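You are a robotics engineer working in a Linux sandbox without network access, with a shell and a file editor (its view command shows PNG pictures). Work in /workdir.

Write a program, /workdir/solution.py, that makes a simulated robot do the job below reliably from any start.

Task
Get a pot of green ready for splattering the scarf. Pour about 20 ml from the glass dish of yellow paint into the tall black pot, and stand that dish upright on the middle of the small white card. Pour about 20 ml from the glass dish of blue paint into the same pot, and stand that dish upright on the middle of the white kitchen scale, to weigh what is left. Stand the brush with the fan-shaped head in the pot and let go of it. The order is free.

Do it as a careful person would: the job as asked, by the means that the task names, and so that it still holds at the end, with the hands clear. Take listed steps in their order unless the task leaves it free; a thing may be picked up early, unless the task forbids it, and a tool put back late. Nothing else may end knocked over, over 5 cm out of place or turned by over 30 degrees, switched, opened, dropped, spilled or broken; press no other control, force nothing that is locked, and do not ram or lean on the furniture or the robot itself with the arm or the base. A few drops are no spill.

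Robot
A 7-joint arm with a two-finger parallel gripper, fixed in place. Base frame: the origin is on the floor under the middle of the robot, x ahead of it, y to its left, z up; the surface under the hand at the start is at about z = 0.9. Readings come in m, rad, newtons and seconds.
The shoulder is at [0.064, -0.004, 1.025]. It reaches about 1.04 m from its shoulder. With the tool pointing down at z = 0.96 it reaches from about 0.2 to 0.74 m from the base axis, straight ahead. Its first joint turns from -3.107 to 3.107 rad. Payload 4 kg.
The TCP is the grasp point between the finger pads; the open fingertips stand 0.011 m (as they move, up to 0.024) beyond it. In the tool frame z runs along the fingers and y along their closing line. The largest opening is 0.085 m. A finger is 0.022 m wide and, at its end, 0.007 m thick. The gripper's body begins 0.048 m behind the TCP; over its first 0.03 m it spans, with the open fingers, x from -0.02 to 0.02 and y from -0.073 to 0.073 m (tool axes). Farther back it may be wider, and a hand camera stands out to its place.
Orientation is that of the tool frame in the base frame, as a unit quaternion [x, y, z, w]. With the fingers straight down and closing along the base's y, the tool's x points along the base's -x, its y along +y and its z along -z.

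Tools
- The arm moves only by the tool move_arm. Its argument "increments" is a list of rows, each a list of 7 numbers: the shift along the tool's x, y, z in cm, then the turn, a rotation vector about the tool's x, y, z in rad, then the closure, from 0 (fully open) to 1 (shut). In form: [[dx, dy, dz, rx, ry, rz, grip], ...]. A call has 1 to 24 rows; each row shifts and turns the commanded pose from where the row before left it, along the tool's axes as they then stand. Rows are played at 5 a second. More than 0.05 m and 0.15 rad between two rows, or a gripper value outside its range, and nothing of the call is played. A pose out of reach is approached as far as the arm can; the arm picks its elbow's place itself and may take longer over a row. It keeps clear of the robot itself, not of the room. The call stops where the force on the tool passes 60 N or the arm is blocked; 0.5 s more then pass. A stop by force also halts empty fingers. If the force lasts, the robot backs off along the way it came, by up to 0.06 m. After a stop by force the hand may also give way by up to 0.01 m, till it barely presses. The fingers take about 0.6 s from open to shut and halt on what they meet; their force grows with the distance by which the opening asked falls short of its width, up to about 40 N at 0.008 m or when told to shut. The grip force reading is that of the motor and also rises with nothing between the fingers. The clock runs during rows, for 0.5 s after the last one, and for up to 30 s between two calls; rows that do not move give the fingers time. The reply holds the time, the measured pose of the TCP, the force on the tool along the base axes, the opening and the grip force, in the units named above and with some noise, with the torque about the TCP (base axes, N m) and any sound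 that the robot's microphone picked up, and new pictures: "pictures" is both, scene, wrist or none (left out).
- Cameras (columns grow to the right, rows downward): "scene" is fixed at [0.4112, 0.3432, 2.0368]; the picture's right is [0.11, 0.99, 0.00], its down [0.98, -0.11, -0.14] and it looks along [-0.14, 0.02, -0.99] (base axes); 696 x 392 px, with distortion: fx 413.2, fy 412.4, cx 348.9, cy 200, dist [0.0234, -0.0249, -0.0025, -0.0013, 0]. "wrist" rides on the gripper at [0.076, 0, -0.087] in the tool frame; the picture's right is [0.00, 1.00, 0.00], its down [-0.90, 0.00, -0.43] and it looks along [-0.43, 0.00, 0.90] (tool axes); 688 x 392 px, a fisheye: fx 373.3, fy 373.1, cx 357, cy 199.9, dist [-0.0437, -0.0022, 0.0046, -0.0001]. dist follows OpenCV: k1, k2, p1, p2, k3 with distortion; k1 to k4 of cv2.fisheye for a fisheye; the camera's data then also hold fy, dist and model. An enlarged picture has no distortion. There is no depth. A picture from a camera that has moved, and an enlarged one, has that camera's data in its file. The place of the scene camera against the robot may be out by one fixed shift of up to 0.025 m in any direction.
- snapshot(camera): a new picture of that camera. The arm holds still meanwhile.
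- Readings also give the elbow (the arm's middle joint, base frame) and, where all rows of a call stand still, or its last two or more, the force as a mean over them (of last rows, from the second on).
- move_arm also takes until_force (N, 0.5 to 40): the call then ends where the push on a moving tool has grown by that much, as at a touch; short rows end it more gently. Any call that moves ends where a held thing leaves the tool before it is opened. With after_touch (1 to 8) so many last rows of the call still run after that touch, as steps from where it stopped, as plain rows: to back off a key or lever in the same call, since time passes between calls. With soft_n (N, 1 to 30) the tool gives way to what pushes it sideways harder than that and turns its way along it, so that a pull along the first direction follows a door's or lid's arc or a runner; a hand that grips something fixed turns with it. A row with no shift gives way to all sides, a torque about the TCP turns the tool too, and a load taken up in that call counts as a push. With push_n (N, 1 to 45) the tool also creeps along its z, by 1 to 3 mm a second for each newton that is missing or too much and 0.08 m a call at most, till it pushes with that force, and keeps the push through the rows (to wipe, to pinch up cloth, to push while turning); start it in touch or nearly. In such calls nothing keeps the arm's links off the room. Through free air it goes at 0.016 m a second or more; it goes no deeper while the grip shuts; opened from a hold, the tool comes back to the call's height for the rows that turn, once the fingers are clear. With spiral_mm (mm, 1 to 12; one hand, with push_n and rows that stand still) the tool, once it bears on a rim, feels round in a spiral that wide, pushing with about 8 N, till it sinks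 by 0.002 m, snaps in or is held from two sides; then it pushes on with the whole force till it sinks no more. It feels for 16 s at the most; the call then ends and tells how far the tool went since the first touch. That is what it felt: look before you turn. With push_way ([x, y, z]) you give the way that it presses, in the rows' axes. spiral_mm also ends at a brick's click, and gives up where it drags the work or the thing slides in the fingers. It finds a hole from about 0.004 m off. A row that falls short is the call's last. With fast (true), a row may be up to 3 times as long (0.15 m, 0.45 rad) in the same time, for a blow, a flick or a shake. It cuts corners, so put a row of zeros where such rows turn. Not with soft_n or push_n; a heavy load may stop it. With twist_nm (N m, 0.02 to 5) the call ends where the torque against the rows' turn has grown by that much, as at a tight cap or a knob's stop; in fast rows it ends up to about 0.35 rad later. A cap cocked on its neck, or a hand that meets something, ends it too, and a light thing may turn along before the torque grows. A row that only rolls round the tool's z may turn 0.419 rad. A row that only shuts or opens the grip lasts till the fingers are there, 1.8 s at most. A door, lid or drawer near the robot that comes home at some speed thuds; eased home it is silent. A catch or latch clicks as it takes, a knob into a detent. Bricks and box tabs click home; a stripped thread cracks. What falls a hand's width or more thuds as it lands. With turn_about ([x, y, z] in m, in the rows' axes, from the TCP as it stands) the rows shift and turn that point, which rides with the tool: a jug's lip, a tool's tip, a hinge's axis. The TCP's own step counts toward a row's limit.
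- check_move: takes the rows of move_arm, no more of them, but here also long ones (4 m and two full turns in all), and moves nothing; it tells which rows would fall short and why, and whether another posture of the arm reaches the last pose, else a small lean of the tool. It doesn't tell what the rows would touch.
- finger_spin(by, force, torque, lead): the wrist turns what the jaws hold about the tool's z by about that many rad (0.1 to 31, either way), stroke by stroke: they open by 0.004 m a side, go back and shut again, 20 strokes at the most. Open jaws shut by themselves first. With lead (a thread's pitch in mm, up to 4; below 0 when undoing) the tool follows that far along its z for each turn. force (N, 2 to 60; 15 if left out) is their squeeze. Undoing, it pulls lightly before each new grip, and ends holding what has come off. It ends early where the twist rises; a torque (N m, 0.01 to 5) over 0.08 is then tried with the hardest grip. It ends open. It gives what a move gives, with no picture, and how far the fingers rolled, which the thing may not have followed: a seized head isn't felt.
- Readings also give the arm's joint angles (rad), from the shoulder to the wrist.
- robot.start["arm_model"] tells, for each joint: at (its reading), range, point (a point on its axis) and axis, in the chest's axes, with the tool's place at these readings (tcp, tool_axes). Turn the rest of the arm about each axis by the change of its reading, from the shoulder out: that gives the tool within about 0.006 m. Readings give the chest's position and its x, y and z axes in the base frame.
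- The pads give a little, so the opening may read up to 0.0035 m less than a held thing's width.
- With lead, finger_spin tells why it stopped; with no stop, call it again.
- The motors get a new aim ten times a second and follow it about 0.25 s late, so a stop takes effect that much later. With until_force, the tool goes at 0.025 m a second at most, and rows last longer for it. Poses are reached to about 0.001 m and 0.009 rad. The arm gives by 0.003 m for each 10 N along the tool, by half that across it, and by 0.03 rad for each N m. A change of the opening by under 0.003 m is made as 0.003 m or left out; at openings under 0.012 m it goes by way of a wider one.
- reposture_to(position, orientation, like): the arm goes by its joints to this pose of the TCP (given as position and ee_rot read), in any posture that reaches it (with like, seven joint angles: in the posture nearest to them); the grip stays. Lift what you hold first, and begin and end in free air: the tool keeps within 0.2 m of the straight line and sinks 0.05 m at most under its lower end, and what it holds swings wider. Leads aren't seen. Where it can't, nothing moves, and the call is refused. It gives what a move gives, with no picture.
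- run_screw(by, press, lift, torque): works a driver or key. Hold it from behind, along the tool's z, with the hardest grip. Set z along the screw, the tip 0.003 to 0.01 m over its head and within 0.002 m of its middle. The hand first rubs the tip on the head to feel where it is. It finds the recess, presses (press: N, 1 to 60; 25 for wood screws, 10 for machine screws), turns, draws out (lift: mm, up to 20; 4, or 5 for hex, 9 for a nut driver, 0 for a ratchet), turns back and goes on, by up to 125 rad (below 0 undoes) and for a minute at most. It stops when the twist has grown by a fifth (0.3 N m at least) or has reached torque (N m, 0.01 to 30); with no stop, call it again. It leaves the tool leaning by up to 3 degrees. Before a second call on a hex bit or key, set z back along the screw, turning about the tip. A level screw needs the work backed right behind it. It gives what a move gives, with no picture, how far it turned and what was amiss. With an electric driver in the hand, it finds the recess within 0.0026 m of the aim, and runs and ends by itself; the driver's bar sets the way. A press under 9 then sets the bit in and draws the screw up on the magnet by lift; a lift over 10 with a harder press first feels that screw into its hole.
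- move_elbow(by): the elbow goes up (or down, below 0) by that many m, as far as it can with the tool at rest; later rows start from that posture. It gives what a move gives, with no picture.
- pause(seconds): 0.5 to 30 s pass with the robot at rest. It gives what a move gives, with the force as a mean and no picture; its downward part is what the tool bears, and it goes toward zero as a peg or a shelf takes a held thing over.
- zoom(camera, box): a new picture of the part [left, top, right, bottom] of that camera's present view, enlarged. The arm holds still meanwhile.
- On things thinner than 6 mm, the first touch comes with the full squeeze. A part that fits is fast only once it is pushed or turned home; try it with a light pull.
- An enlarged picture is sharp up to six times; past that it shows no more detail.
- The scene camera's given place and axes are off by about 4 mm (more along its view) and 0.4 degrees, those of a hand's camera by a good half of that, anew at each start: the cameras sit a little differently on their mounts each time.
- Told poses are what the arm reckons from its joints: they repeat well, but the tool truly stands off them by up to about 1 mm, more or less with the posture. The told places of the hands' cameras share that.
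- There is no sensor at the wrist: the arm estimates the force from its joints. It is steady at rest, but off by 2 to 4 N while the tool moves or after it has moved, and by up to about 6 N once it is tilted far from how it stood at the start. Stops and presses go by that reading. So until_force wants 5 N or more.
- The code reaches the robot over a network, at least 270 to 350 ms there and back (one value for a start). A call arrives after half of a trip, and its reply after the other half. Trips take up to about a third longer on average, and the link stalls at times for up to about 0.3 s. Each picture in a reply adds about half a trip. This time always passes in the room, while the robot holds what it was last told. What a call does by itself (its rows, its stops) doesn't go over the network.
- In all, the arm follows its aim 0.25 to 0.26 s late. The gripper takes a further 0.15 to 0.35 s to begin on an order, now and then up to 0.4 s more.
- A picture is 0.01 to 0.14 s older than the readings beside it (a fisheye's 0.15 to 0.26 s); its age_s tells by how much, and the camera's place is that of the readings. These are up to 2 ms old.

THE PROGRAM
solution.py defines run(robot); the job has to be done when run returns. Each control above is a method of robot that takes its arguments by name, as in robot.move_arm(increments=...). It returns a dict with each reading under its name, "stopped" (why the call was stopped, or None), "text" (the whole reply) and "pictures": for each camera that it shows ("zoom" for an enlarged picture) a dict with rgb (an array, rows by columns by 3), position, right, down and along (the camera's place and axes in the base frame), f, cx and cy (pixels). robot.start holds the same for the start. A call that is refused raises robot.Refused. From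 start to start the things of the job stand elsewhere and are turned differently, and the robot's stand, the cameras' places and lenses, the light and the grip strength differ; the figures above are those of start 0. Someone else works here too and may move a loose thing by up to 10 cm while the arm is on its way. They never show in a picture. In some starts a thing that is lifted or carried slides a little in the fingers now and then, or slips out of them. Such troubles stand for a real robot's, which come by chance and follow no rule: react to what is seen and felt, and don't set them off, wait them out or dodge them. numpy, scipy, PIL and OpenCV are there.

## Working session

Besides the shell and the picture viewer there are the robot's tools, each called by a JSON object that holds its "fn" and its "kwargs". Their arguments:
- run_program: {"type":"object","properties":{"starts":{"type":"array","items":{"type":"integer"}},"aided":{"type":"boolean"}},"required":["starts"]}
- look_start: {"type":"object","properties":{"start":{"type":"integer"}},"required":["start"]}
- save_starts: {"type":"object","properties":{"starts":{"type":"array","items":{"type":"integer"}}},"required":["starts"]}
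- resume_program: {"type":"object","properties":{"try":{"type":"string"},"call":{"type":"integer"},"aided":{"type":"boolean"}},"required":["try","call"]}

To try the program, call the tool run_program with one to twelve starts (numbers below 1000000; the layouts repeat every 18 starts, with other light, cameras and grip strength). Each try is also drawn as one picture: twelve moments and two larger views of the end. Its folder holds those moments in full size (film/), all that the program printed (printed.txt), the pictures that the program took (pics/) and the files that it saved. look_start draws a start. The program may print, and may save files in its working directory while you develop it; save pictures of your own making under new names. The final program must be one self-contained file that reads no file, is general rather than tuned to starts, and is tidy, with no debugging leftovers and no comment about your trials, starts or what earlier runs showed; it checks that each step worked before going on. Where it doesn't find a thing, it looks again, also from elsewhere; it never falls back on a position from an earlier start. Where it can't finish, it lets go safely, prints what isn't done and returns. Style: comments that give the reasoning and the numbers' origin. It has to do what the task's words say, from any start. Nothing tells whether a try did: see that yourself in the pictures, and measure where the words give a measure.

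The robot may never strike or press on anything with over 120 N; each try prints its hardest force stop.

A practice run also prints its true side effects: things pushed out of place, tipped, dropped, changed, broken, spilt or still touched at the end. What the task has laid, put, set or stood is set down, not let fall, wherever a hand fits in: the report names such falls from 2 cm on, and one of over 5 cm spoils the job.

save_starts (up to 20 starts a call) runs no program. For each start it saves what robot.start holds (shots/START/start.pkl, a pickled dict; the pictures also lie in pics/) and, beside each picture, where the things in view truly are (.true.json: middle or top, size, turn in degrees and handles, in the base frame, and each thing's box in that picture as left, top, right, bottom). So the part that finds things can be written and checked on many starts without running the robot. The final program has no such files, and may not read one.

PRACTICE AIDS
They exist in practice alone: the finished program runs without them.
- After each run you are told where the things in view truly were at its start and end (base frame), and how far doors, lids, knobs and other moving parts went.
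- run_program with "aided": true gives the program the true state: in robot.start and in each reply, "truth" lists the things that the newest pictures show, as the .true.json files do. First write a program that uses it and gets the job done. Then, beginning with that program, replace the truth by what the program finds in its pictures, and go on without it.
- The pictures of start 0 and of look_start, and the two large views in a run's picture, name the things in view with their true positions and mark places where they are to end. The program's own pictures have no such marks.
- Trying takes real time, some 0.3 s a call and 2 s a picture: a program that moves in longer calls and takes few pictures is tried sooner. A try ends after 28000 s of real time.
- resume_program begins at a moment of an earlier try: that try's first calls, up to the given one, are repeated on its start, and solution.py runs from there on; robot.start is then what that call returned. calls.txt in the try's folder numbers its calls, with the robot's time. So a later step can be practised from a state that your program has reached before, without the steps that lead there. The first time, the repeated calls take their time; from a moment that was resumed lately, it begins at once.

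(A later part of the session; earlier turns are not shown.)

View /workdir/m.png

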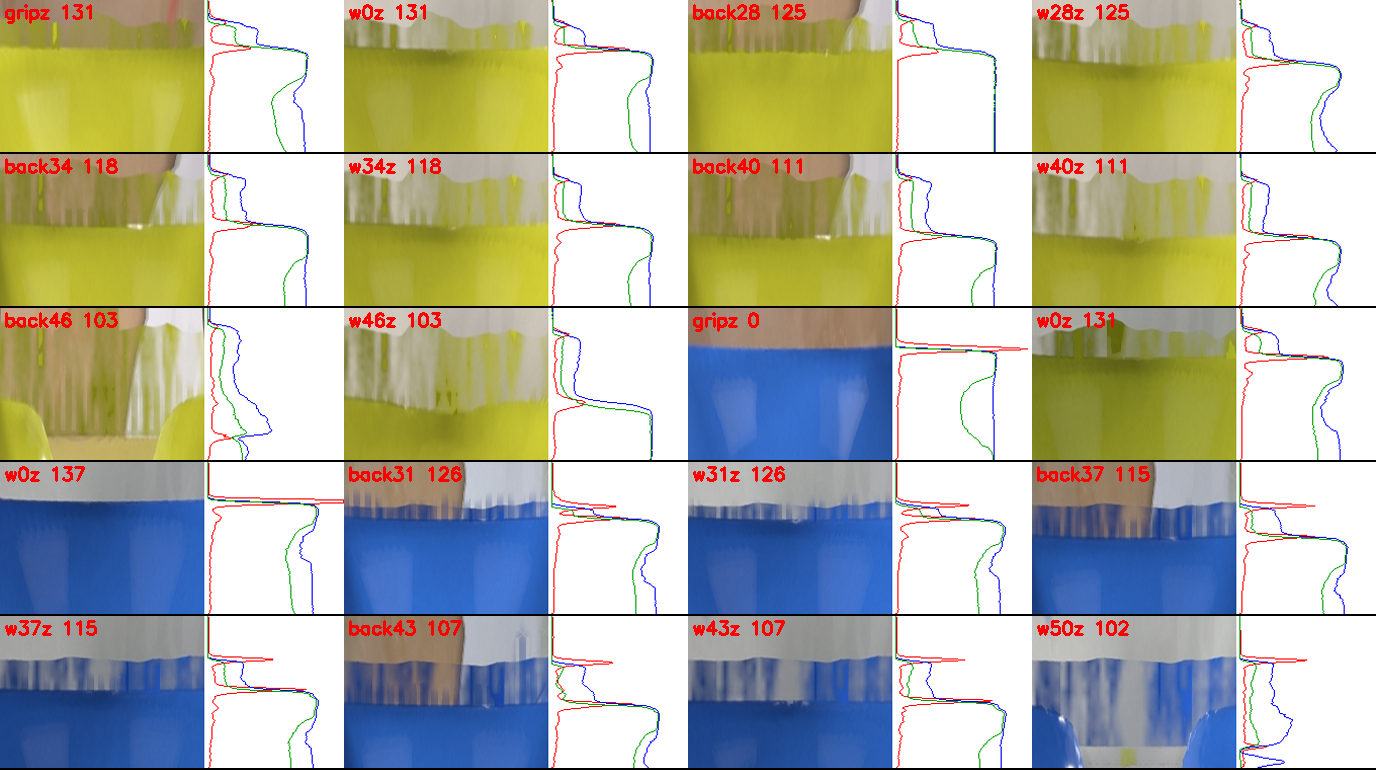

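```bash
cd /workdir; ls; ls dev runs; cat dev/a_head.py; cat dev/c_gauge.py
```

```text
dev
m.png
m2.png
m_scene0.png
m_scene1.png
m_scene2.png
m_wrist0.png
m_wrist1.png
m_wrist2.png
pics
runs
shots
solution.py
start0
dev:
a_head.py
b_see.py
c_gauge.py
e1.py
e2.py
e3.py
k1.py
lib0.py
mont.py
p1.py
p2.py
p3.py
t1.py
t2.py
t3.py

runs:
002_start0
003_start2
003_start4
004_start0
"""Mix a pot of green: 20 ml of yellow, 20 ml of blue, then the fan brush.

Things are found in top-down views made from the cameras' pictures, and found
again just before they are used, as they may have been moved.  A dish is dosed
by its tilt: the paint's level tells how much it holds, and a dish held at a
given tilt runs down to a known rest.  The level is read again afterwards.

Lengths are in m and angles in rad, in the base frame, unless said otherwise.
The hand's attitude is given by `yaw`, the compass direction of its camera side
(tool x), and `lean`, by how much the fingers point towards that side.
"""
import cv2
import numpy as np
from scipy import ndimage
from scipy.optimize import least_squares
from scipy.spatial.transform import Rotation

UP = np.array([0.0, 0.0, 1.0])

# The things' sizes, as measured in the cameras' pictures.
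TABLE_Z = 0.900
DISH_RADIUS, DISH_HEIGHT = 0.0345, 0.036
RING_RADIUS = 0.0328          # the dark line that shows on the glass rim
BORE_RADIUS = 0.0301          # the dish's inner wall
POT_RADIUS, POT_TOP, POT_FLOOR = 0.040, TABLE_Z + 0.125, TABLE_Z + 0.008
CARD_SIZE, CARD_TOP = (0.127, 0.089), TABLE_Z + 0.001
SCALE_SIZE, SCALE_TOP = (0.220, 0.170), TABLE_Z + 0.018
PAN_SHIFT = 0.018             # the display takes one end, so the pan lies off centre
BRUSH_LENGTH, BRUSH_Z = 0.189, TABLE_Z + 0.004

# The arm, from the task's text and robot.start["arm_model"].
SHOULDER = np.array([0.064, 0.0, 1.025])
UPPER_ARM, FOREARM, HAND_LENGTH = 0.421, 0.314, 0.310


class Trouble(Exception):
    """A step did not work out, and trying it again did not help."""


def heading(yaw):
    return np.array([np.cos(yaw), np.sin(yaw), 0.0])


def outward(point):
    """The compass direction from the shoulder to a point."""
    return np.arctan2(point[1] - SHOULDER[1], point[0] - SHOULDER[0])


def wrap(angle):
    return (angle + np.pi) % (2 * np.pi) - np.pi


def at_height(point, z):
    return np.array([point[0], point[1], z])


def apart(a, b):
    """The distance of two points as seen from above."""
    return float(np.hypot(a[0] - b[0], a[1] - b[1]))


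def ramp(value, zero, one):
    """A soft threshold: 0 at `zero`, 1 at `one`."""
    return np.clip((value - zero) / (one - zero), 0.0, 1.0)


def tool_axes(yaw, lean):
    """The tool's x, y and z axes as the columns of a matrix."""
    ahead = heading(yaw)
    x = ahead * np.cos(lean) + UP * np.sin(lean)
    z = ahead * np.sin(lean) - UP * np.cos(lean)
    return np.column_stack([x, np.cross(z, x), z])


# ---------------------------------------------------------- gauging a dish

class Rim:
    """A dish's rim: its middle, and its pitch (above 0: the side towards `yaw` hangs low)."""

    def __init__(self, centre, yaw, pitch=0.0):
        self.centre, self.yaw, self.pitch = np.asarray(centre, float), yaw, pitch
        self.left = heading(yaw + np.pi / 2)
        self.ahead = heading(yaw) * np.cos(pitch) - UP * np.sin(pitch)
        self.axis = np.cross(self.ahead, self.left)

    def spokes(self, angles):
        return np.outer(np.cos(angles), self.ahead) + np.outer(np.sin(angles), self.left)


def fit_rim(picture, guess, free_pitch=False):
    """Fit the dark ring on the rim; its known radius gives the distance too."""
    angles = np.linspace(0, 2 * np.pi, 120, endpoint=False)
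    step = 0.0001

    def ring_response(rim, radii):
        points = rim.centre + rim.spokes(angles)[:, None] * radii[None, :, None]
        rgb, inside = picture.colours(points)
        light = ndimage.gaussian_filter1d(np.log(rgb.max(-1) + 15), 3, axis=1)
        flanks = np.minimum(np.roll(light, 13, 1), np.roll(light, -13, 1))   # ring: 1.6 mm wide
        return points, np.clip(flanks - light, 0, 0.6) * inside

    # First the circle, shifted and scaled, that gathers the most of the ring.
    rim = guess
    for grain in (0.0009, 0.0003):
        radii = RING_RADIUS + np.arange(-25 * grain, 25 * grain, step)
        response = ndimage.gaussian_filter1d(ring_response(rim, radii)[1], 0.6 * grain / step, axis=1)
        grid = np.arange(-10, 11) * grain
        shifts = np.stack(np.meshgrid(grid, grid, grid / 2), axis=-1).reshape(-1, 3)
        circles = RING_RADIUS + shifts @ [np.cos(angles), np.sin(angles), np.ones_like(angles)]
        cells = np.clip(np.rint((circles - radii[0]) / step).astype(int), 0, len(radii) - 1)
        dx, dy, dr = shifts[response[np.arange(len(angles)), cells].sum(1).argmax()]
        apparent = rim.centre + dx * rim.ahead + dy * rim.left
        rim = Rim(picture.eye + (apparent - picture.eye) * RING_RADIUS / (RING_RADIUS + dr),
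                  rim.yaw, rim.pitch)
    # Then the pose that puts the ring's point on each spoke at the ring's radius.
    for _ in range(3):
        points, response = ring_response(rim, RING_RADIUS + np.arange(-28, 29) * step)
        weights = response[:, 13:-13] ** 2
        clear = weights.max(1) > 0.2 ** 2
        if clear.sum() < 30:
            return None
        found = np.einsum("ij,ijk->ik", weights[clear], points[clear, 13:-13])
        rays = found / weights[clear].sum(1, keepdims=True) - picture.eye

        def posed(x):
            return Rim(x[:3], guess.yaw, x[3] if free_pitch else guess.pitch)

        def misses(x):
            pose = posed(x)
            depth = (pose.centre - picture.eye) @ pose.axis / (rays @ pose.axis)
            hits = picture.eye + rays * depth[:, None]
            return np.linalg.norm(hits - pose.centre, axis=1) - RING_RADIUS

        fit = least_squares(misses, [*rim.centre, rim.pitch], loss="cauchy", f_scale=0.00015,
                            x_scale=[1, 1, 1, 30])
        rim = posed(fit.x)
    return rim if np.sum(np.abs(fit.fun) < 0.0004) >= 30 else None


def paint_depth(picture, rim, colour):
    """How far the paint lies below the middle of the rim, read off the far wall.

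    Paint that has wetted the wall stays there as a streaky film with a ragged
    top, so the level is the lowest edge that runs straight round the wall.
    """
    wall = rim.centre + BORE_RADIUS * rim.spokes(np.radians(np.arange(120, 241, 1.5)))
    depths = np.arange(0.004, 0.034, 0.0001)
    down = (wall[:, 2, None] - rim.centre[2] + depths) / rim.axis[2]
    rgb, inside = picture.colours(wall[:, None] - down[..., None] * rim.axis)
    change = ndimage.gaussian_filter1d(np.log(rgb + 8), 3, axis=1, order=1) * 10    # per mm
    edge = np.median(np.linalg.norm(change, axis=-1) * inside, axis=0)
    paint = np.median(paint_index(rgb, colour), axis=0)
    for i in range(len(depths) - 16, 5, -1):
        if edge[i] > 0.06 and edge[i] == edge[i - 5:i + 6].max() and paint[i + 15] > 0.5:
            return float(depths[i])
    return None
```

```bash
cd /workdir; cat dev/b_see.py
```

```text
# ------------------------------------------------------------------ seeing

class Picture:
    """A camera's picture that can be asked for the colour at points in the room."""

    def __init__(self, data, reading, on_hand, load=None):
        self.data, self.on_hand, self.load = data, on_hand, load
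        self.rgb = np.asarray(data["rgb"], np.float32)
        self.eye = np.asarray(data["position"], float)
        self.tcp = np.asarray(reading["position"], float)
        self.axes = Rotation.from_quat(reading["ee_rot"]).as_matrix()
        self.elbow = np.asarray(reading["elbow"], float)
        self.opening = reading["opening"]

    def pixels(self, points):
        """Columns and rows of points, by OpenCV's lens models."""
        cam = self.data
        x, y, z = ((points - self.eye) @ np.asarray(cam[k]) for k in ("right", "down", "along"))
        k = cam.get("dist")
        if k is not None and cam.get("model") == "fisheye":
            r = np.hypot(x, y) + 1e-9
            t = np.arctan2(r, z)
            gain = t * np.polyval([k[3], k[2], k[1], k[0], 1.0], t * t) / r
            a, b = x * gain, y * gain
        else:
            z = np.maximum(z, 1e-3)
            a, b = x / z, y / z
            if k is not None:
                r2 = np.minimum(a * a + b * b, 2.0)   # the polynomial folds back far outside
                gain = np.polyval([k[4], k[1], k[0], 1.0], r2)
                a, b = (a * gain + 2 * k[2] * a * b + k[3] * (r2 + 2 * a * a),
                        b * gain + 2 * k[3] * a * b + k[2] * (r2 + 2 * b * b))
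        return cam["cx"] + cam["f"] * a, cam["cy"] + cam.get("fy", cam["f"]) * b

    def colours(self, points):
        """The colours at a grid of points, and whether each lies inside the picture."""
        u, v = self.pixels(points)
        rows, columns = self.rgb.shape[:2]
        inside = (u >= 1) & (u <= columns - 2) & (v >= 1) & (v <= rows - 2)
        rgb = cv2.remap(self.rgb, u.astype(np.float32), v.astype(np.float32),
                        cv2.INTER_LINEAR, borderMode=cv2.BORDER_REPLICATE)
        return rgb, inside

    def hidden(self, points):
        """Which points the robot itself, or what it holds, keeps from this camera."""
        rays = points - self.eye
        rays /= np.linalg.norm(rays, axis=-1, keepdims=True)

        def passes(centre, radius):
            to_centre = centre - self.eye
            return to_centre @ to_centre - (rays @ to_centre) ** 2 < radius ** 2

        if not self.on_hand:
            wrist = self.tcp - HAND_LENGTH * self.axes[:, 2]
            links = ((self.tcp - 0.04 * self.axes[:, 2], wrist, 0.07),
                     (wrist, self.elbow, 0.05), (self.elbow, SHOULDER, 0.05))
            return np.any([passes(a + (b - a) * s, radius) for a, b, radius in links
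                           for s in np.linspace(0, 1, 8)], axis=0)
        # The fingers fill the view below their tips, but for the gap between them.
        eye, way = (self.eye - self.tcp) @ self.axes, rays @ self.axes
        x_at_tips = eye[0] + way[..., 0] * (0.026 - eye[2]) / np.maximum(way[..., 2], 1e-3)
        y_at_pads = np.abs(way[..., 1]) * (eye[0] + 0.012) / np.maximum(-way[..., 0], 1e-3)
        half_gap = 0.0 if self.load else self.opening / 2 - 0.006
        hidden = (x_at_tips < 0.018) & (y_at_pads >= half_gap) & (y_at_pads < 0.12)
        if self.load == "dish":
            hidden |= passes(self.tcp - 0.010 * UP, 0.041)
        elif self.load == "brush":
            hidden |= np.abs(way[..., 1]) < 0.075     # 1 cm a side at the handle's distance
        return hidden | (rays[..., 2] > -0.45)        # grazing views are too smeared to use

    def paper(self):
        """The colour of the table's brown paper, which all other colours are judged against."""
        pixels = self.rgb[::3, ::3].reshape(-1, 3)
        tint = -np.diff(np.log(pixels + 4), axis=1)
        brown = np.all((tint > 0.1) & (tint < 0.55), axis=1) & (pixels[:, 1] > 45)
        return np.median(pixels[brown], axis=0) if brown.sum() > 50 else pixels.mean(axis=0)


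def paint_index(rgb, colour):
    """Near 0 for paper, white and grey in any light; about 1 or more for this paint."""
    r, g, b = np.moveaxis(np.log(rgb + 8), -1, 0)
    return 2 * g - b - r if colour == "yellow" else b - r


class TopView:
    """What a picture shows of a level plane within the arm's reach, as a map."""

    STEP = 0.0025             # about the scene camera's pixel on the table

    def __init__(self, picture, z, reach=0.85):
        coarse = self.grid(np.arange(-0.3, 0.9, 0.02), np.arange(-0.9, 0.9, 0.02), z)
        shown = coarse[picture.colours(coarse)[1] & ~picture.hidden(coarse)]
        low, high = (shown.min(0), shown.max(0)) if len(shown) else (coarse[0, 0],) * 2
        self.points = self.grid(*(np.arange(low[i] - 0.06, high[i] + 0.06, self.STEP)
                                  for i in (0, 1)), z)
        self.rgb, inside = picture.colours(self.points)
        self.seen = (inside & ~picture.hidden(self.points)).astype(np.float32)
        self.paper = picture.paper()
        self.bright = self.rgb / self.paper
        # How far a colour's tint has come on the way from grey (0) to the paper's (1).
        tint = -np.diff(np.log(self.rgb + 4), axis=-1)
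        paper_tint = -np.diff(np.log(self.paper + 4))
        brown = tint @ paper_tint / (paper_tint @ paper_tint + 1e-6)
        self.white = ramp(brown, 0.7, 0.4) * ramp(self.bright[..., 2], 1.0, 1.35)
        on_paper = (np.abs(brown - 1.1) < 0.5) * self.seen
        window = (int(0.3 / self.STEP),) * 2
        on_table = cv2.blur(on_paper, window) > 0.25 * cv2.blur(self.seen, window)
        radius = np.hypot(self.points[..., 0], self.points[..., 1])
        self.allowed = on_table & (radius > 0.25) & (radius < reach)

    @staticmethod
    def grid(xs, ys, z):
        return np.stack([*np.meshgrid(xs, ys), np.full((len(ys), len(xs)), z)], axis=-1)

    def offsets(self, size, yaw=0.0):
        """A pattern's cells, as distances from its middle along and across `yaw`."""
        n = int(size / self.STEP) + 1
        x, y = np.meshgrid(*[np.arange(-n, n + 1) * self.STEP] * 2)
        return x * np.cos(yaw) + y * np.sin(yaw), y * np.cos(yaw) - x * np.sin(yaw)

    def mean(self, values, cells, unseen):
        """The mean of `values` under a pattern, at each place; unseen cells count `unseen`."""
        filled = ((values - unseen) * self.seen).astype(np.float32)
        weights = cells.astype(np.float32) / cells.sum()
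        return cv2.filter2D(filled, -1, weights, borderType=cv2.BORDER_CONSTANT) + unseen

    def contrast(self, values, inner, outer):
        """1 where `values` fill the inner cells and none of the outer; unseen parts give 0.3."""
        return self.mean(values, inner, 0.65) - self.mean(values, outer, 0.35)

    def peak(self, score):
        """The best score and its place: the middle of its plateau."""
        score = np.where(self.allowed, score, -1.0)
        best = np.unravel_index(score.argmax(), score.shape)
        labels, _ = ndimage.label(score > score[best] - 0.04)
        return float(score[best]), self.points[labels == labels[best]].mean(axis=0)


class Place:
    """Where a thing is; `yaw` is the direction of its length, if it has one."""

    def __init__(self, point, yaw=0.0, score=0.0):
        self.point, self.yaw, self.score = np.asarray(point, float), yaw, score


def find_dish(picture, colour):
    """A disc of paint as wide as a dish's bore."""
    view = TopView(picture, TABLE_Z + 0.02)
    radius = np.hypot(*view.offsets(0.055))
    paint = ramp(paint_index(view.rgb, colour), 0.35, 0.6) * (view.bright.max(-1) > 0.7)
    score, point = view.peak(view.contrast(paint, radius < 0.030, np.abs(radius - 0.048) < 0.005))
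    return Place(point, score=score) if score > 0.6 else None


def find_pot(picture):
    """The pot's dark mouth.  Its glossy outside mirrors the table and is of no use."""
    view = TopView(picture, POT_TOP, reach=0.78)
    radius = np.hypot(*view.offsets(0.055))
    dark = ramp(view.bright.mean(-1), 0.5, 0.3)
    score, point = view.peak(view.contrast(dark, radius < 0.036, np.abs(radius - 0.046) < 0.005))
    return Place(point, score=score) if score > 0.52 else None


def find_white_rectangle(view, size):
    """Only a band along the outline counts, so a thing standing in the middle does no harm."""
    found = []
    for yaw in np.radians(np.arange(0, 180, 5)):
        along, across = view.offsets(np.hypot(*size) / 2 + 0.015, yaw)
        beyond = np.maximum(np.abs(along) - size[0] / 2, np.abs(across) - size[1] / 2)
        score, point = view.peak(view.contrast(view.white, np.abs(beyond + 0.006) < 0.005,
                                               np.abs(beyond - 0.007) < 0.006))
        found.append(Place(point, yaw, score))
    best = max(found, key=lambda place: place.score)
    return best if best.score > 0.62 else None


def find_card(picture):
    return find_white_rectangle(TopView(picture, CARD_TOP), CARD_SIZE)


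def find_scale(picture):
    """The scale's body; `yaw` points from its display to its pan."""
    view = TopView(picture, SCALE_TOP)
    scale = find_white_rectangle(view, SCALE_SIZE)
    if scale is None:
        return None
    offset = view.points - scale.point
    along, across = offset @ heading(scale.yaw), offset @ heading(scale.yaw + np.pi / 2)
    marked = {}
    for side in (1, -1):
        end = (np.abs(side * along - 0.085) < 0.015) & (np.abs(across) < 0.068)
        if view.seen[end].mean() > 0.9:
            red = view.rgb[end][:, 0]
            marked[side] = np.mean(red < 0.85 * np.percentile(red, 70))
    # Display and button cover a third of their end, the maker's name a twentieth of the other.
    if len(marked) == 2:
        display = max(marked, key=marked.get)
    elif marked:
        (side, share), = marked.items()
        display = side if share > 0.18 else -side
    else:
        display = -np.sign(np.cos(scale.yaw - outward(scale.point)))   # facing its user
    scale.yaw += np.pi * (display > 0)
    return scale


def find_brush(picture):
    """The brush's middle; `yaw` points from its tail to its head."""
    view = TopView(picture, BRUSH_Z)
    # The handle is a thin ridge in the blue channel, which the brown paper is poor in.
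    blue = np.log(view.rgb[..., 2] + 8)
    ridge = ramp(blue - cv2.morphologyEx(blue, cv2.MORPH_OPEN, np.ones((7, 7))), 0.1, 0.45)
    found = []
    for yaw in np.radians(np.arange(0, 180, 4)):
        along, across = view.offsets(0.075, yaw)
        beside = view.mean(np.maximum(view.white, ridge),
                           (np.abs(along) < 0.07) & (np.abs(np.abs(across) - 0.012) < 0.004), 0.35)
        score, point = view.peak(view.mean(ridge, (np.abs(along) < 0.07) & (np.abs(across) < 0.002),
                                           0.3) - beside)
        found.append(Place(point, yaw, score))
    brush = max(found, key=lambda place: place.score)
    return trace_brush(picture, brush) if brush.score > 0.45 else None


def trace_brush(picture, brush):
    """Lay the line exactly on the handle, then tell the head from the tail."""
    along, across = np.arange(-0.15, 0.15, 0.001), np.arange(-0.016, 0.0161, 0.0005)
    middle = np.abs(across) < 0.008
    for _ in range(3):
        ahead, left = heading(brush.yaw), heading(brush.yaw + np.pi / 2)
        points = brush.point + along[:, None, None] * ahead + across[None, :, None] * left
        rgb, inside = picture.colours(points)
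        seen = inside & ~picture.hidden(points)
        blue = np.log(rgb[..., 2] + 8)
        ground = np.maximum(blue[:, :8].mean(1), blue[:, -8:].mean(1))
        handle = ramp(blue - ground[:, None], 0.15, 0.45) * seen * middle
        weight = handle.sum(1) * (np.abs(along) < 0.06)
        if np.count_nonzero(weight) < 30:
            return None
        slope, shift = np.polyfit(along, handle @ across / (handle.sum(1) + 1e-6), 1, w=weight)
        brush.point, brush.yaw = brush.point + shift * left, brush.yaw + np.arctan(slope)
    white = handle.max(1)
    bristles = (ramp(paint_index(rgb, "yellow"), 0.08, 0.25) * seen)[:, np.abs(across) < 0.01].mean(1)

    def between(values, way, tail, near, far):
        from_tail = (along - tail) * way
        return values[(from_tail >= near) & (from_tail < far)].mean()

    # From the tail: nothing before it, 14 cm of white, a metal ferrule, 2 cm of tan bristles.
    fit, way, tail = max(
        (between(white, way, tail, 0, 0.14) + between(white, way, tail, 0, 0.01) / 2
         - between(white, way, tail, -0.01, 0) / 2 - between(white, way, tail, 0.172, 0.187) / 2
         + between(bristles, way, tail, 0.172, 0.187), way, tail)
        for way in (1, -1) for tail in -way * np.arange(0.04, 0.125, 0.001))
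    # The scene camera is too far off to show bristles; it only says where to look.
    if picture.on_hand and between(bristles, way, tail, 0.172, 0.187) < 0.15:
        return None
    return Place(brush.point + (tail + way * BRUSH_LENGTH / 2) * heading(brush.yaw),
                 brush.yaw + np.pi * (way < 0), fit)


FINDERS = {"yellow": lambda picture: find_dish(picture, "yellow"),
           "blue": lambda picture: find_dish(picture, "blue"),
           "pot": find_pot, "card": find_card, "scale": find_scale, "brush": find_brush}
```

```bash
cd /workdir; cat dev/lib0.py; cat dev/e3.py; cat dev/t1.py; cat dev/t2.py; cat dev/t3.py; cat dev/mont.py
```

```text
import numpy as np, cv2, pickle, time
from scipy.spatial.transform import Rotation as Rot

def unit(v):
    v=np.asarray(v,float); return v/np.linalg.norm(v)

def tool_axes(yaw, lean=0.0):
    """camera side (tool x) towards yaw; lean>0: fingers point towards the camera side"""
    x=np.array([np.cos(yaw),np.sin(yaw),0.]); z=np.array([0,0,-1.]); y=np.cross(z,x)
    return np.column_stack([x,y,z])@Rot.from_rotvec([0,lean,0]).as_matrix()

class Arm:
    def __init__(s,robot):
        s.r=robot; s.last=robot.start; s.grip=0.0; s.truth={}; s.note(robot.start); s.log=[]
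    def note(s,rep):
        s.last=rep
        for t in rep.get('truth') or []:
            s.truth[t['name']]=t
        return rep
    @property
    def p(s): return np.array(s.last['position'])
    @property
    def R(s): return Rot.from_quat(s.last['ee_rot']).as_matrix()
    def play(s,poses,**kw):
        p,R=s.p,s.R; rows=[]
        for q,Q in poses:
            rows.append([*(R.T@(q-p)*100),*Rot.from_matrix(R.T@Q).as_rotvec(),s.grip]); p,R=q,Q
        for i in range(0,len(rows),24):
            rep=s.note(s.r.move_arm(increments=[[float(v) for v in r] for r in rows[i:i+24]],pictures='none',**kw))
            if rep['stopped']:
                print('stopped',rep['stopped']); break
        return rep
    def go(s,p,R=None,v=0.2,w=0.6,pivot=(0,0,0),**kw):
        R0=s.R; R=R0 if R is None else R; pv=np.array(pivot,float)
        a=s.p+R0@pv; b=np.asarray(p,float)
        rv=Rot.from_matrix(R0.T@R).as_rotvec()
        n=int(np.ceil(max(np.linalg.norm(b-a)/v,np.linalg.norm(rv)/w,0.3)*5*np.pi/2))
        poses=[]
        for k in range(1,n+1):
            u=(1-np.cos(np.pi*k/n))/2; Q=R0@Rot.from_rotvec(rv*u).as_matrix()
            poses.append((a+(b-a)*u-Q@pv,Q))
        return s.play(poses,**kw)
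    def hand(s,g):
        s.grip=g
        return s.note(s.r.move_arm(increments=[[0,0,0,0,0,0,g]]*2,pictures='none'))
    def snap(s,cam,tag,box=None):
        rep=s.r.snapshot(camera=cam) if box is None else s.r.zoom(camera=cam,box=[int(b) for b in box])
        for t in rep.get('truth') or []: s.truth[t['name']]=t
        pic=list(rep['pictures'].values())[0]
        s.log.append(dict(tag=tag,pic=pic,p=s.p,R=s.R,truth=rep.get('truth'),opening=s.last['opening'],clock=rep.get('clock')))
        return pic
    def say(s,tag):
        l=s.last; print(tag,l['clock'],l['position'],l['ee_rot'],'F',l['ft_force'],'op',l['opening'],l['gripper_force'],'q',l['joint angles'])
    def save(s): pickle.dump(s.log,open('log.pkl','wb'))

def project(pic,P):
    P=np.atleast_2d(P)-pic['position']
    x,y,z=P@pic['right'],P@pic['down'],P@pic['along']
    a,b=x/z,y/z; r2=a*a+b*b; d=pic.get('dist')
    if d is not None and pic.get('model')=='fisheye':
        r=np.hypot(x,y)+1e-12; t=np.arctan2(r,z); td=t*(1+d[0]*t**2+d[1]*t**4+d[2]*t**6+d[3]*t**8)
        a,b=x/r*td,y/r*td
    elif d is not None:
        k=1+d[0]*r2+d[1]*r2**2+d[4]*r2**3
        a,b=a*k+2*d[2]*a*b+d[3]*(r2+2*a*a),b*k+d[2]*(r2+2*b*b)+2*d[3]*a*b
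    return np.column_stack([pic['cx']+pic['f']*a,pic['cy']+pic.get('fy',pic['f'])*b])
def box_about(pic,P,w):
    u,v=project(pic,P)[0]; h=w
    return [max(0,u-w/2),max(0,v-h/2),min(688,u+w/2),min(392,v+h/2)]
def run(robot):
    A=Arm(robot)
    try: body(robot,A)
    finally: A.save()
def body(robot,A):
    pot=np.array(A.truth['brush pot']['centre']); b=np.array(A.truth['fan brush']['centre']); by=np.radians(A.truth['fan brush']['yaw'])
    print(A.truth['fan brush'])
    # hand outline
    P=np.array([0.42,0.36,1.45])
    R=np.column_stack([[1,0,0],[0,0,-1],[0,1,0]]).astype(float)
    A.note(robot.reposture_to(position=list(P),orientation=list(Rot.from_matrix(R).as_quat()),like=[0.0,0.3,0,1.4,-1.5,1.5,0])); A.say('h1')
    s=A.snap('scene','h1'); A.snap('scene','h1z',box_about(s,P-[0,0.1,0],220))
    R2=R@Rot.from_rotvec([0,0,np.pi/2]).as_matrix()
    A.go(P,R2); A.say('h2'); A.snap('scene','h2z',box_about(s,P-[0,0.1,0],220))
    L=np.radians(20)
    az=np.arctan2(b[1],b[0]-0.064)
    A.note(robot.reposture_to(position=[b[0],b[1],1.1],orientation=list(Rot.from_matrix(tool_axes(az,L)).as_quat()),like=[az,0.4,0,1.2,0,1.2,0])); A.say('look')
    pic=A.snap('wrist','brush'); A.snap('wrist','brushz',box_about(pic,b,260))
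    f=np.array([np.cos(by),np.sin(by),0]); L=np.radians(12)
    g=b-0.060*f
    R=tool_axes(by,L)
    A.grip=0.6
    A.go([g[0],g[1],1.08],R); A.say('over'); pic=A.snap('wrist','over')
    tip=np.array([0,0,0.023])
    A.go([g[0],g[1],0.92],R,pivot=tip,v=0.12); pic=A.snap('wrist','low'); A.say('low')
    rep=A.go([g[0],g[1],0.896],R,pivot=tip,v=0.008,until_force=9); A.say('touch')
    A.note(robot.pause(seconds=1)); A.say('touch')
    A.go(A.p+[0,0,0.003],v=0.02); A.note(robot.pause(seconds=1)); A.say('off')
    A.hand(1.0); A.say('grip'); A.snap('wrist','grip'); print(A.truth['fan brush'])
    A.go(A.p+[0,0,0.2],v=0.12); A.say('up'); A.snap('wrist','up'); print(A.truth['fan brush'])
    azp=np.arctan2(pot[1],pot[0]-0.064); yaw=azp-np.radians(90); f=np.array([np.cos(yaw),np.sin(yaw),0])
    head=tip+np.array([0,0,-0.004])+0.1545*np.array([np.cos(L),0,np.sin(L)])
    A.go(np.array([pot[0],pot[1],1.22]),tool_axes(yaw,L),pivot=tip)
    Ri=tool_axes(yaw,L-np.radians(78))
    A.go(np.array([pot[0],pot[1],1.22])-0.035*f,Ri,pivot=tip); A.say('turned'); print(A.p+A.R@head)
    A.snap('wrist','turned'); s=A.snap('scene','turned'); print(A.truth['fan brush'])
    A.go(np.array([pot[0],pot[1],1.035])-0.008*f,Ri,pivot=head,v=0.1); A.snap('wrist','mouth')
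    A.go(np.array([pot[0],pot[1],0.97])+0.006*f,Ri,pivot=head,v=0.06); A.snap('wrist','half'); print(A.truth['fan brush'])
    A.go(np.array([pot[0],pot[1],0.925])+0.016*f,Ri,pivot=head,v=0.06)
    A.go(np.array([pot[0],pot[1],0.9])+0.02*f,Ri,pivot=head,v=0.01,until_force=8); A.say('bottom'); print(A.p+A.R@head)
    A.snap('wrist','bottom'); print(A.truth['fan brush']); A.snap('scene','bottomz',box_about(s,pot,130))
    A.hand(0.3); A.note(robot.pause(seconds=1)); A.snap('wrist','free'); print(A.truth['fan brush'])
    A.go(A.p-0.08*A.R[:,2],v=0.08); A.snap('wrist','back'); print(A.truth['fan brush'])
    A.go(np.array([pot[0],pot[1],1.2])-0.04*f,tool_axes(yaw,np.radians(20))); A.snap('wrist','above'); print(A.truth['fan brush'])
import pickle,json,sys,time
exec(open('a_head.py').read()+open('b_see.py').read())
N={'yellow':'yellow paint dish','blue':'blue paint dish','pot':'brush pot','card':'blank gift card','scale':'kitchen scale pan','brush':'fan brush'}
def truth_of(things):
    T={}
    for k,n in N.items():
        for t in things:
            if t['name']==n:
                c=np.array(t.get('centre',t.get('top'))); y=np.radians(t['yaw'])
                if k=='scale': y+=np.pi/2; c=c-0.018*heading(y)
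                T[k]=(c,y)
    return T
def report(pic,T,keys=N):
    o=[]
    for k in keys:
        f=FINDERS[k](pic)
        if f is None: o.append(f'{k[:3]} ----------------'); continue
        if k not in T: o.append(f'{k[:3]} ?{np.round(f.point[:2],2)}'); continue
        e=(f.point-T[k][0])[:2]*1000
        a=np.degrees(wrap(f.yaw-T[k][1])) if k in('scale','brush') else 0
        o.append('%s %4.0f %4.0f %3.0f %.2f'%(k[:3],e[0],e[1],a,f.score))
    return ' | '.join(o)
if __name__=='__main__':
  for cam in ('scene','wrist'):
    for i in (range(18) if len(sys.argv)<2 else map(int,sys.argv[1:])):
        s=pickle.load(open(f'../shots/{i}/start.pkl','rb'))
        T=truth_of(json.load(open(f'../shots/{i}/pics/000_scene.true.json'))['things'])
        t0=time.time()
        print(cam[0],'%2d'%i,report(Picture(s['pictures'][cam],s,cam=='wrist'),T),'%.1fs'%(time.time()-t0))
import pickle
exec(open('a_head.py').read()+open('b_see.py').read()+open('c_gauge.py').read())
sets=[('003_start2',{6:131,8:131,10:125,12:125,14:118,16:118,18:111,20:111,22:103,24:103,29:0}),('003_start4',{6:131,8:131,29:137,31:137,33:126,35:126,37:115,39:115,41:107,43:107,45:102,47:102})]
for r,idx in sets:
    log=pickle.load(open(f'../runs/{r}/log.pkl','rb'))
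    for i,m in idx.items():
        l=log[i]; name='yellow' if i<25 else 'blue'
        pic=Picture(l['pic'],dict(position=l['p'],ee_rot=Rotation.from_matrix(l['R']).as_quat(),elbow=[0,0,0],opening=l['opening']),True)
        t=np.array([t for t in l['truth'] if t['name']==name+' paint dish'][0]['centre'])
        yaw=np.arctan2(l['R'][0,1],-l['R'][1,1])
        o=[]
        for fp in (False,True):
            rim=fit_rim(pic,Rim(l['p']+[0,0,0.012],yaw),fp)
            if rim is None: o.append('none'); continue
            d=paint_depth(pic,rim,name)
            o.append('%s pitch %.1f depth %s'%(np.round((rim.centre-t-[0,0,0.018])*1000,1),np.degrees(rim.pitch),d and round(d*1000,1)))
        print(i,l['tag'],m,o)
import pickle
from mont import montage
exec(open('a_head.py').read()+open('b_see.py').read()+open('c_gauge.py').read())
def tile(pic,rim,colour):
    wall = rim.centre + BORE_RADIUS * rim.spokes(np.radians(np.arange(110, 251, 0.7)))
    depths = np.arange(0.004, 0.034, 0.0002)
    down = (wall[:, 2, None] - rim.centre[2] + depths) / rim.axis[2]
    rgb, inside = pic.colours(wall[:, None] - down[..., None] * rim.axis)
    change = ndimage.gaussian_filter1d(np.log(rgb + 8), 1.5, axis=1, order=1) * 5
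    edge = np.median(np.linalg.norm(change, axis=-1) * inside, axis=0)
    pi=paint_index(rgb, colour); paint = np.median(pi, axis=0); p25=np.percentile(pi,20,axis=0)
    im=np.full((len(depths),340,3),255,np.uint8); im[:,:len(wall)]=rgb.transpose(1,0,2)
    for v,c,k in ((edge,(255,0,0),120),(paint,(0,0,255),80),(p25,(0,160,0),80)):
        cv2.polylines(im,[np.column_stack([205+np.clip(v*k,0,134),np.arange(len(v))]).astype(np.int32)],False,c,1)
    return im
if __name__=='__main__':
  sets=[('003_start2',{6:131,8:131,10:125,12:125,14:118,16:118,18:111,20:111,22:103,24:103,29:0}),('003_start4',{8:131,31:137,33:126,35:126,37:115,39:115,41:107,43:107,47:102})]
  ims=[]
  for r,idx in sets:
    log=pickle.load(open(f'../runs/{r}/log.pkl','rb'))
    for i,m in idx.items():
        l=log[i]; name='yellow' if i<25 else 'blue'
        pic=Picture(l['pic'],dict(position=l['p'],ee_rot=Rotation.from_matrix(l['R']).as_quat(),elbow=[0,0,0],opening=l['opening']),True)
        yaw=np.arctan2(l['R'][0,1],-l['R'][1,1])
        rim=fit_rim(pic,Rim(l['p']+[0,0,0.012],yaw),True)
        ims.append((f"{l['tag']} {m}",tile(pic,rim,name)))
  montage(ims,4,'../m.png',344,154)
import sys,pickle,cv2,numpy as np
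def montage(ims,cols,out,w=688,h=392):
    tiles=[]
    for tag,im in ims:
        s=min(w/im.shape[1],h/im.shape[0]); im=cv2.resize(im,None,fx=s,fy=s,interpolation=cv2.INTER_AREA if s<1 else cv2.INTER_CUBIC)
        t=np.zeros((h,w,3),np.uint8); t[:im.shape[0],:im.shape[1]]=im[:h,:w,::-1]
        cv2.putText(t,str(tag),(4,18),0,0.6,(0,0,255),2); tiles.append(t)
    while len(tiles)%cols: tiles.append(np.zeros_like(tiles[0]))
    cv2.imwrite(out,np.vstack([np.hstack(tiles[i:i+cols]) for i in range(0,len(tiles),cols)]))
if __name__=='__main__':
    log=pickle.load(open(sys.argv[1]+'/log.pkl','rb'))
    if len(sys.argv)==2:
        print([(i,l['tag']) for i,l in enumerate(log)])
    else:
        idx=[int(x) for x in sys.argv[2].split(',')]
        cols,w,h=[int(x) for x in sys.argv[3].split(',')] if len(sys.argv)>3 else (2,688,392)
        montage([(f"{i} {log[i]['tag']}",log[i]['pic']['rgb']) for i in idx],cols,'/workdir/m.png',w,h)
```

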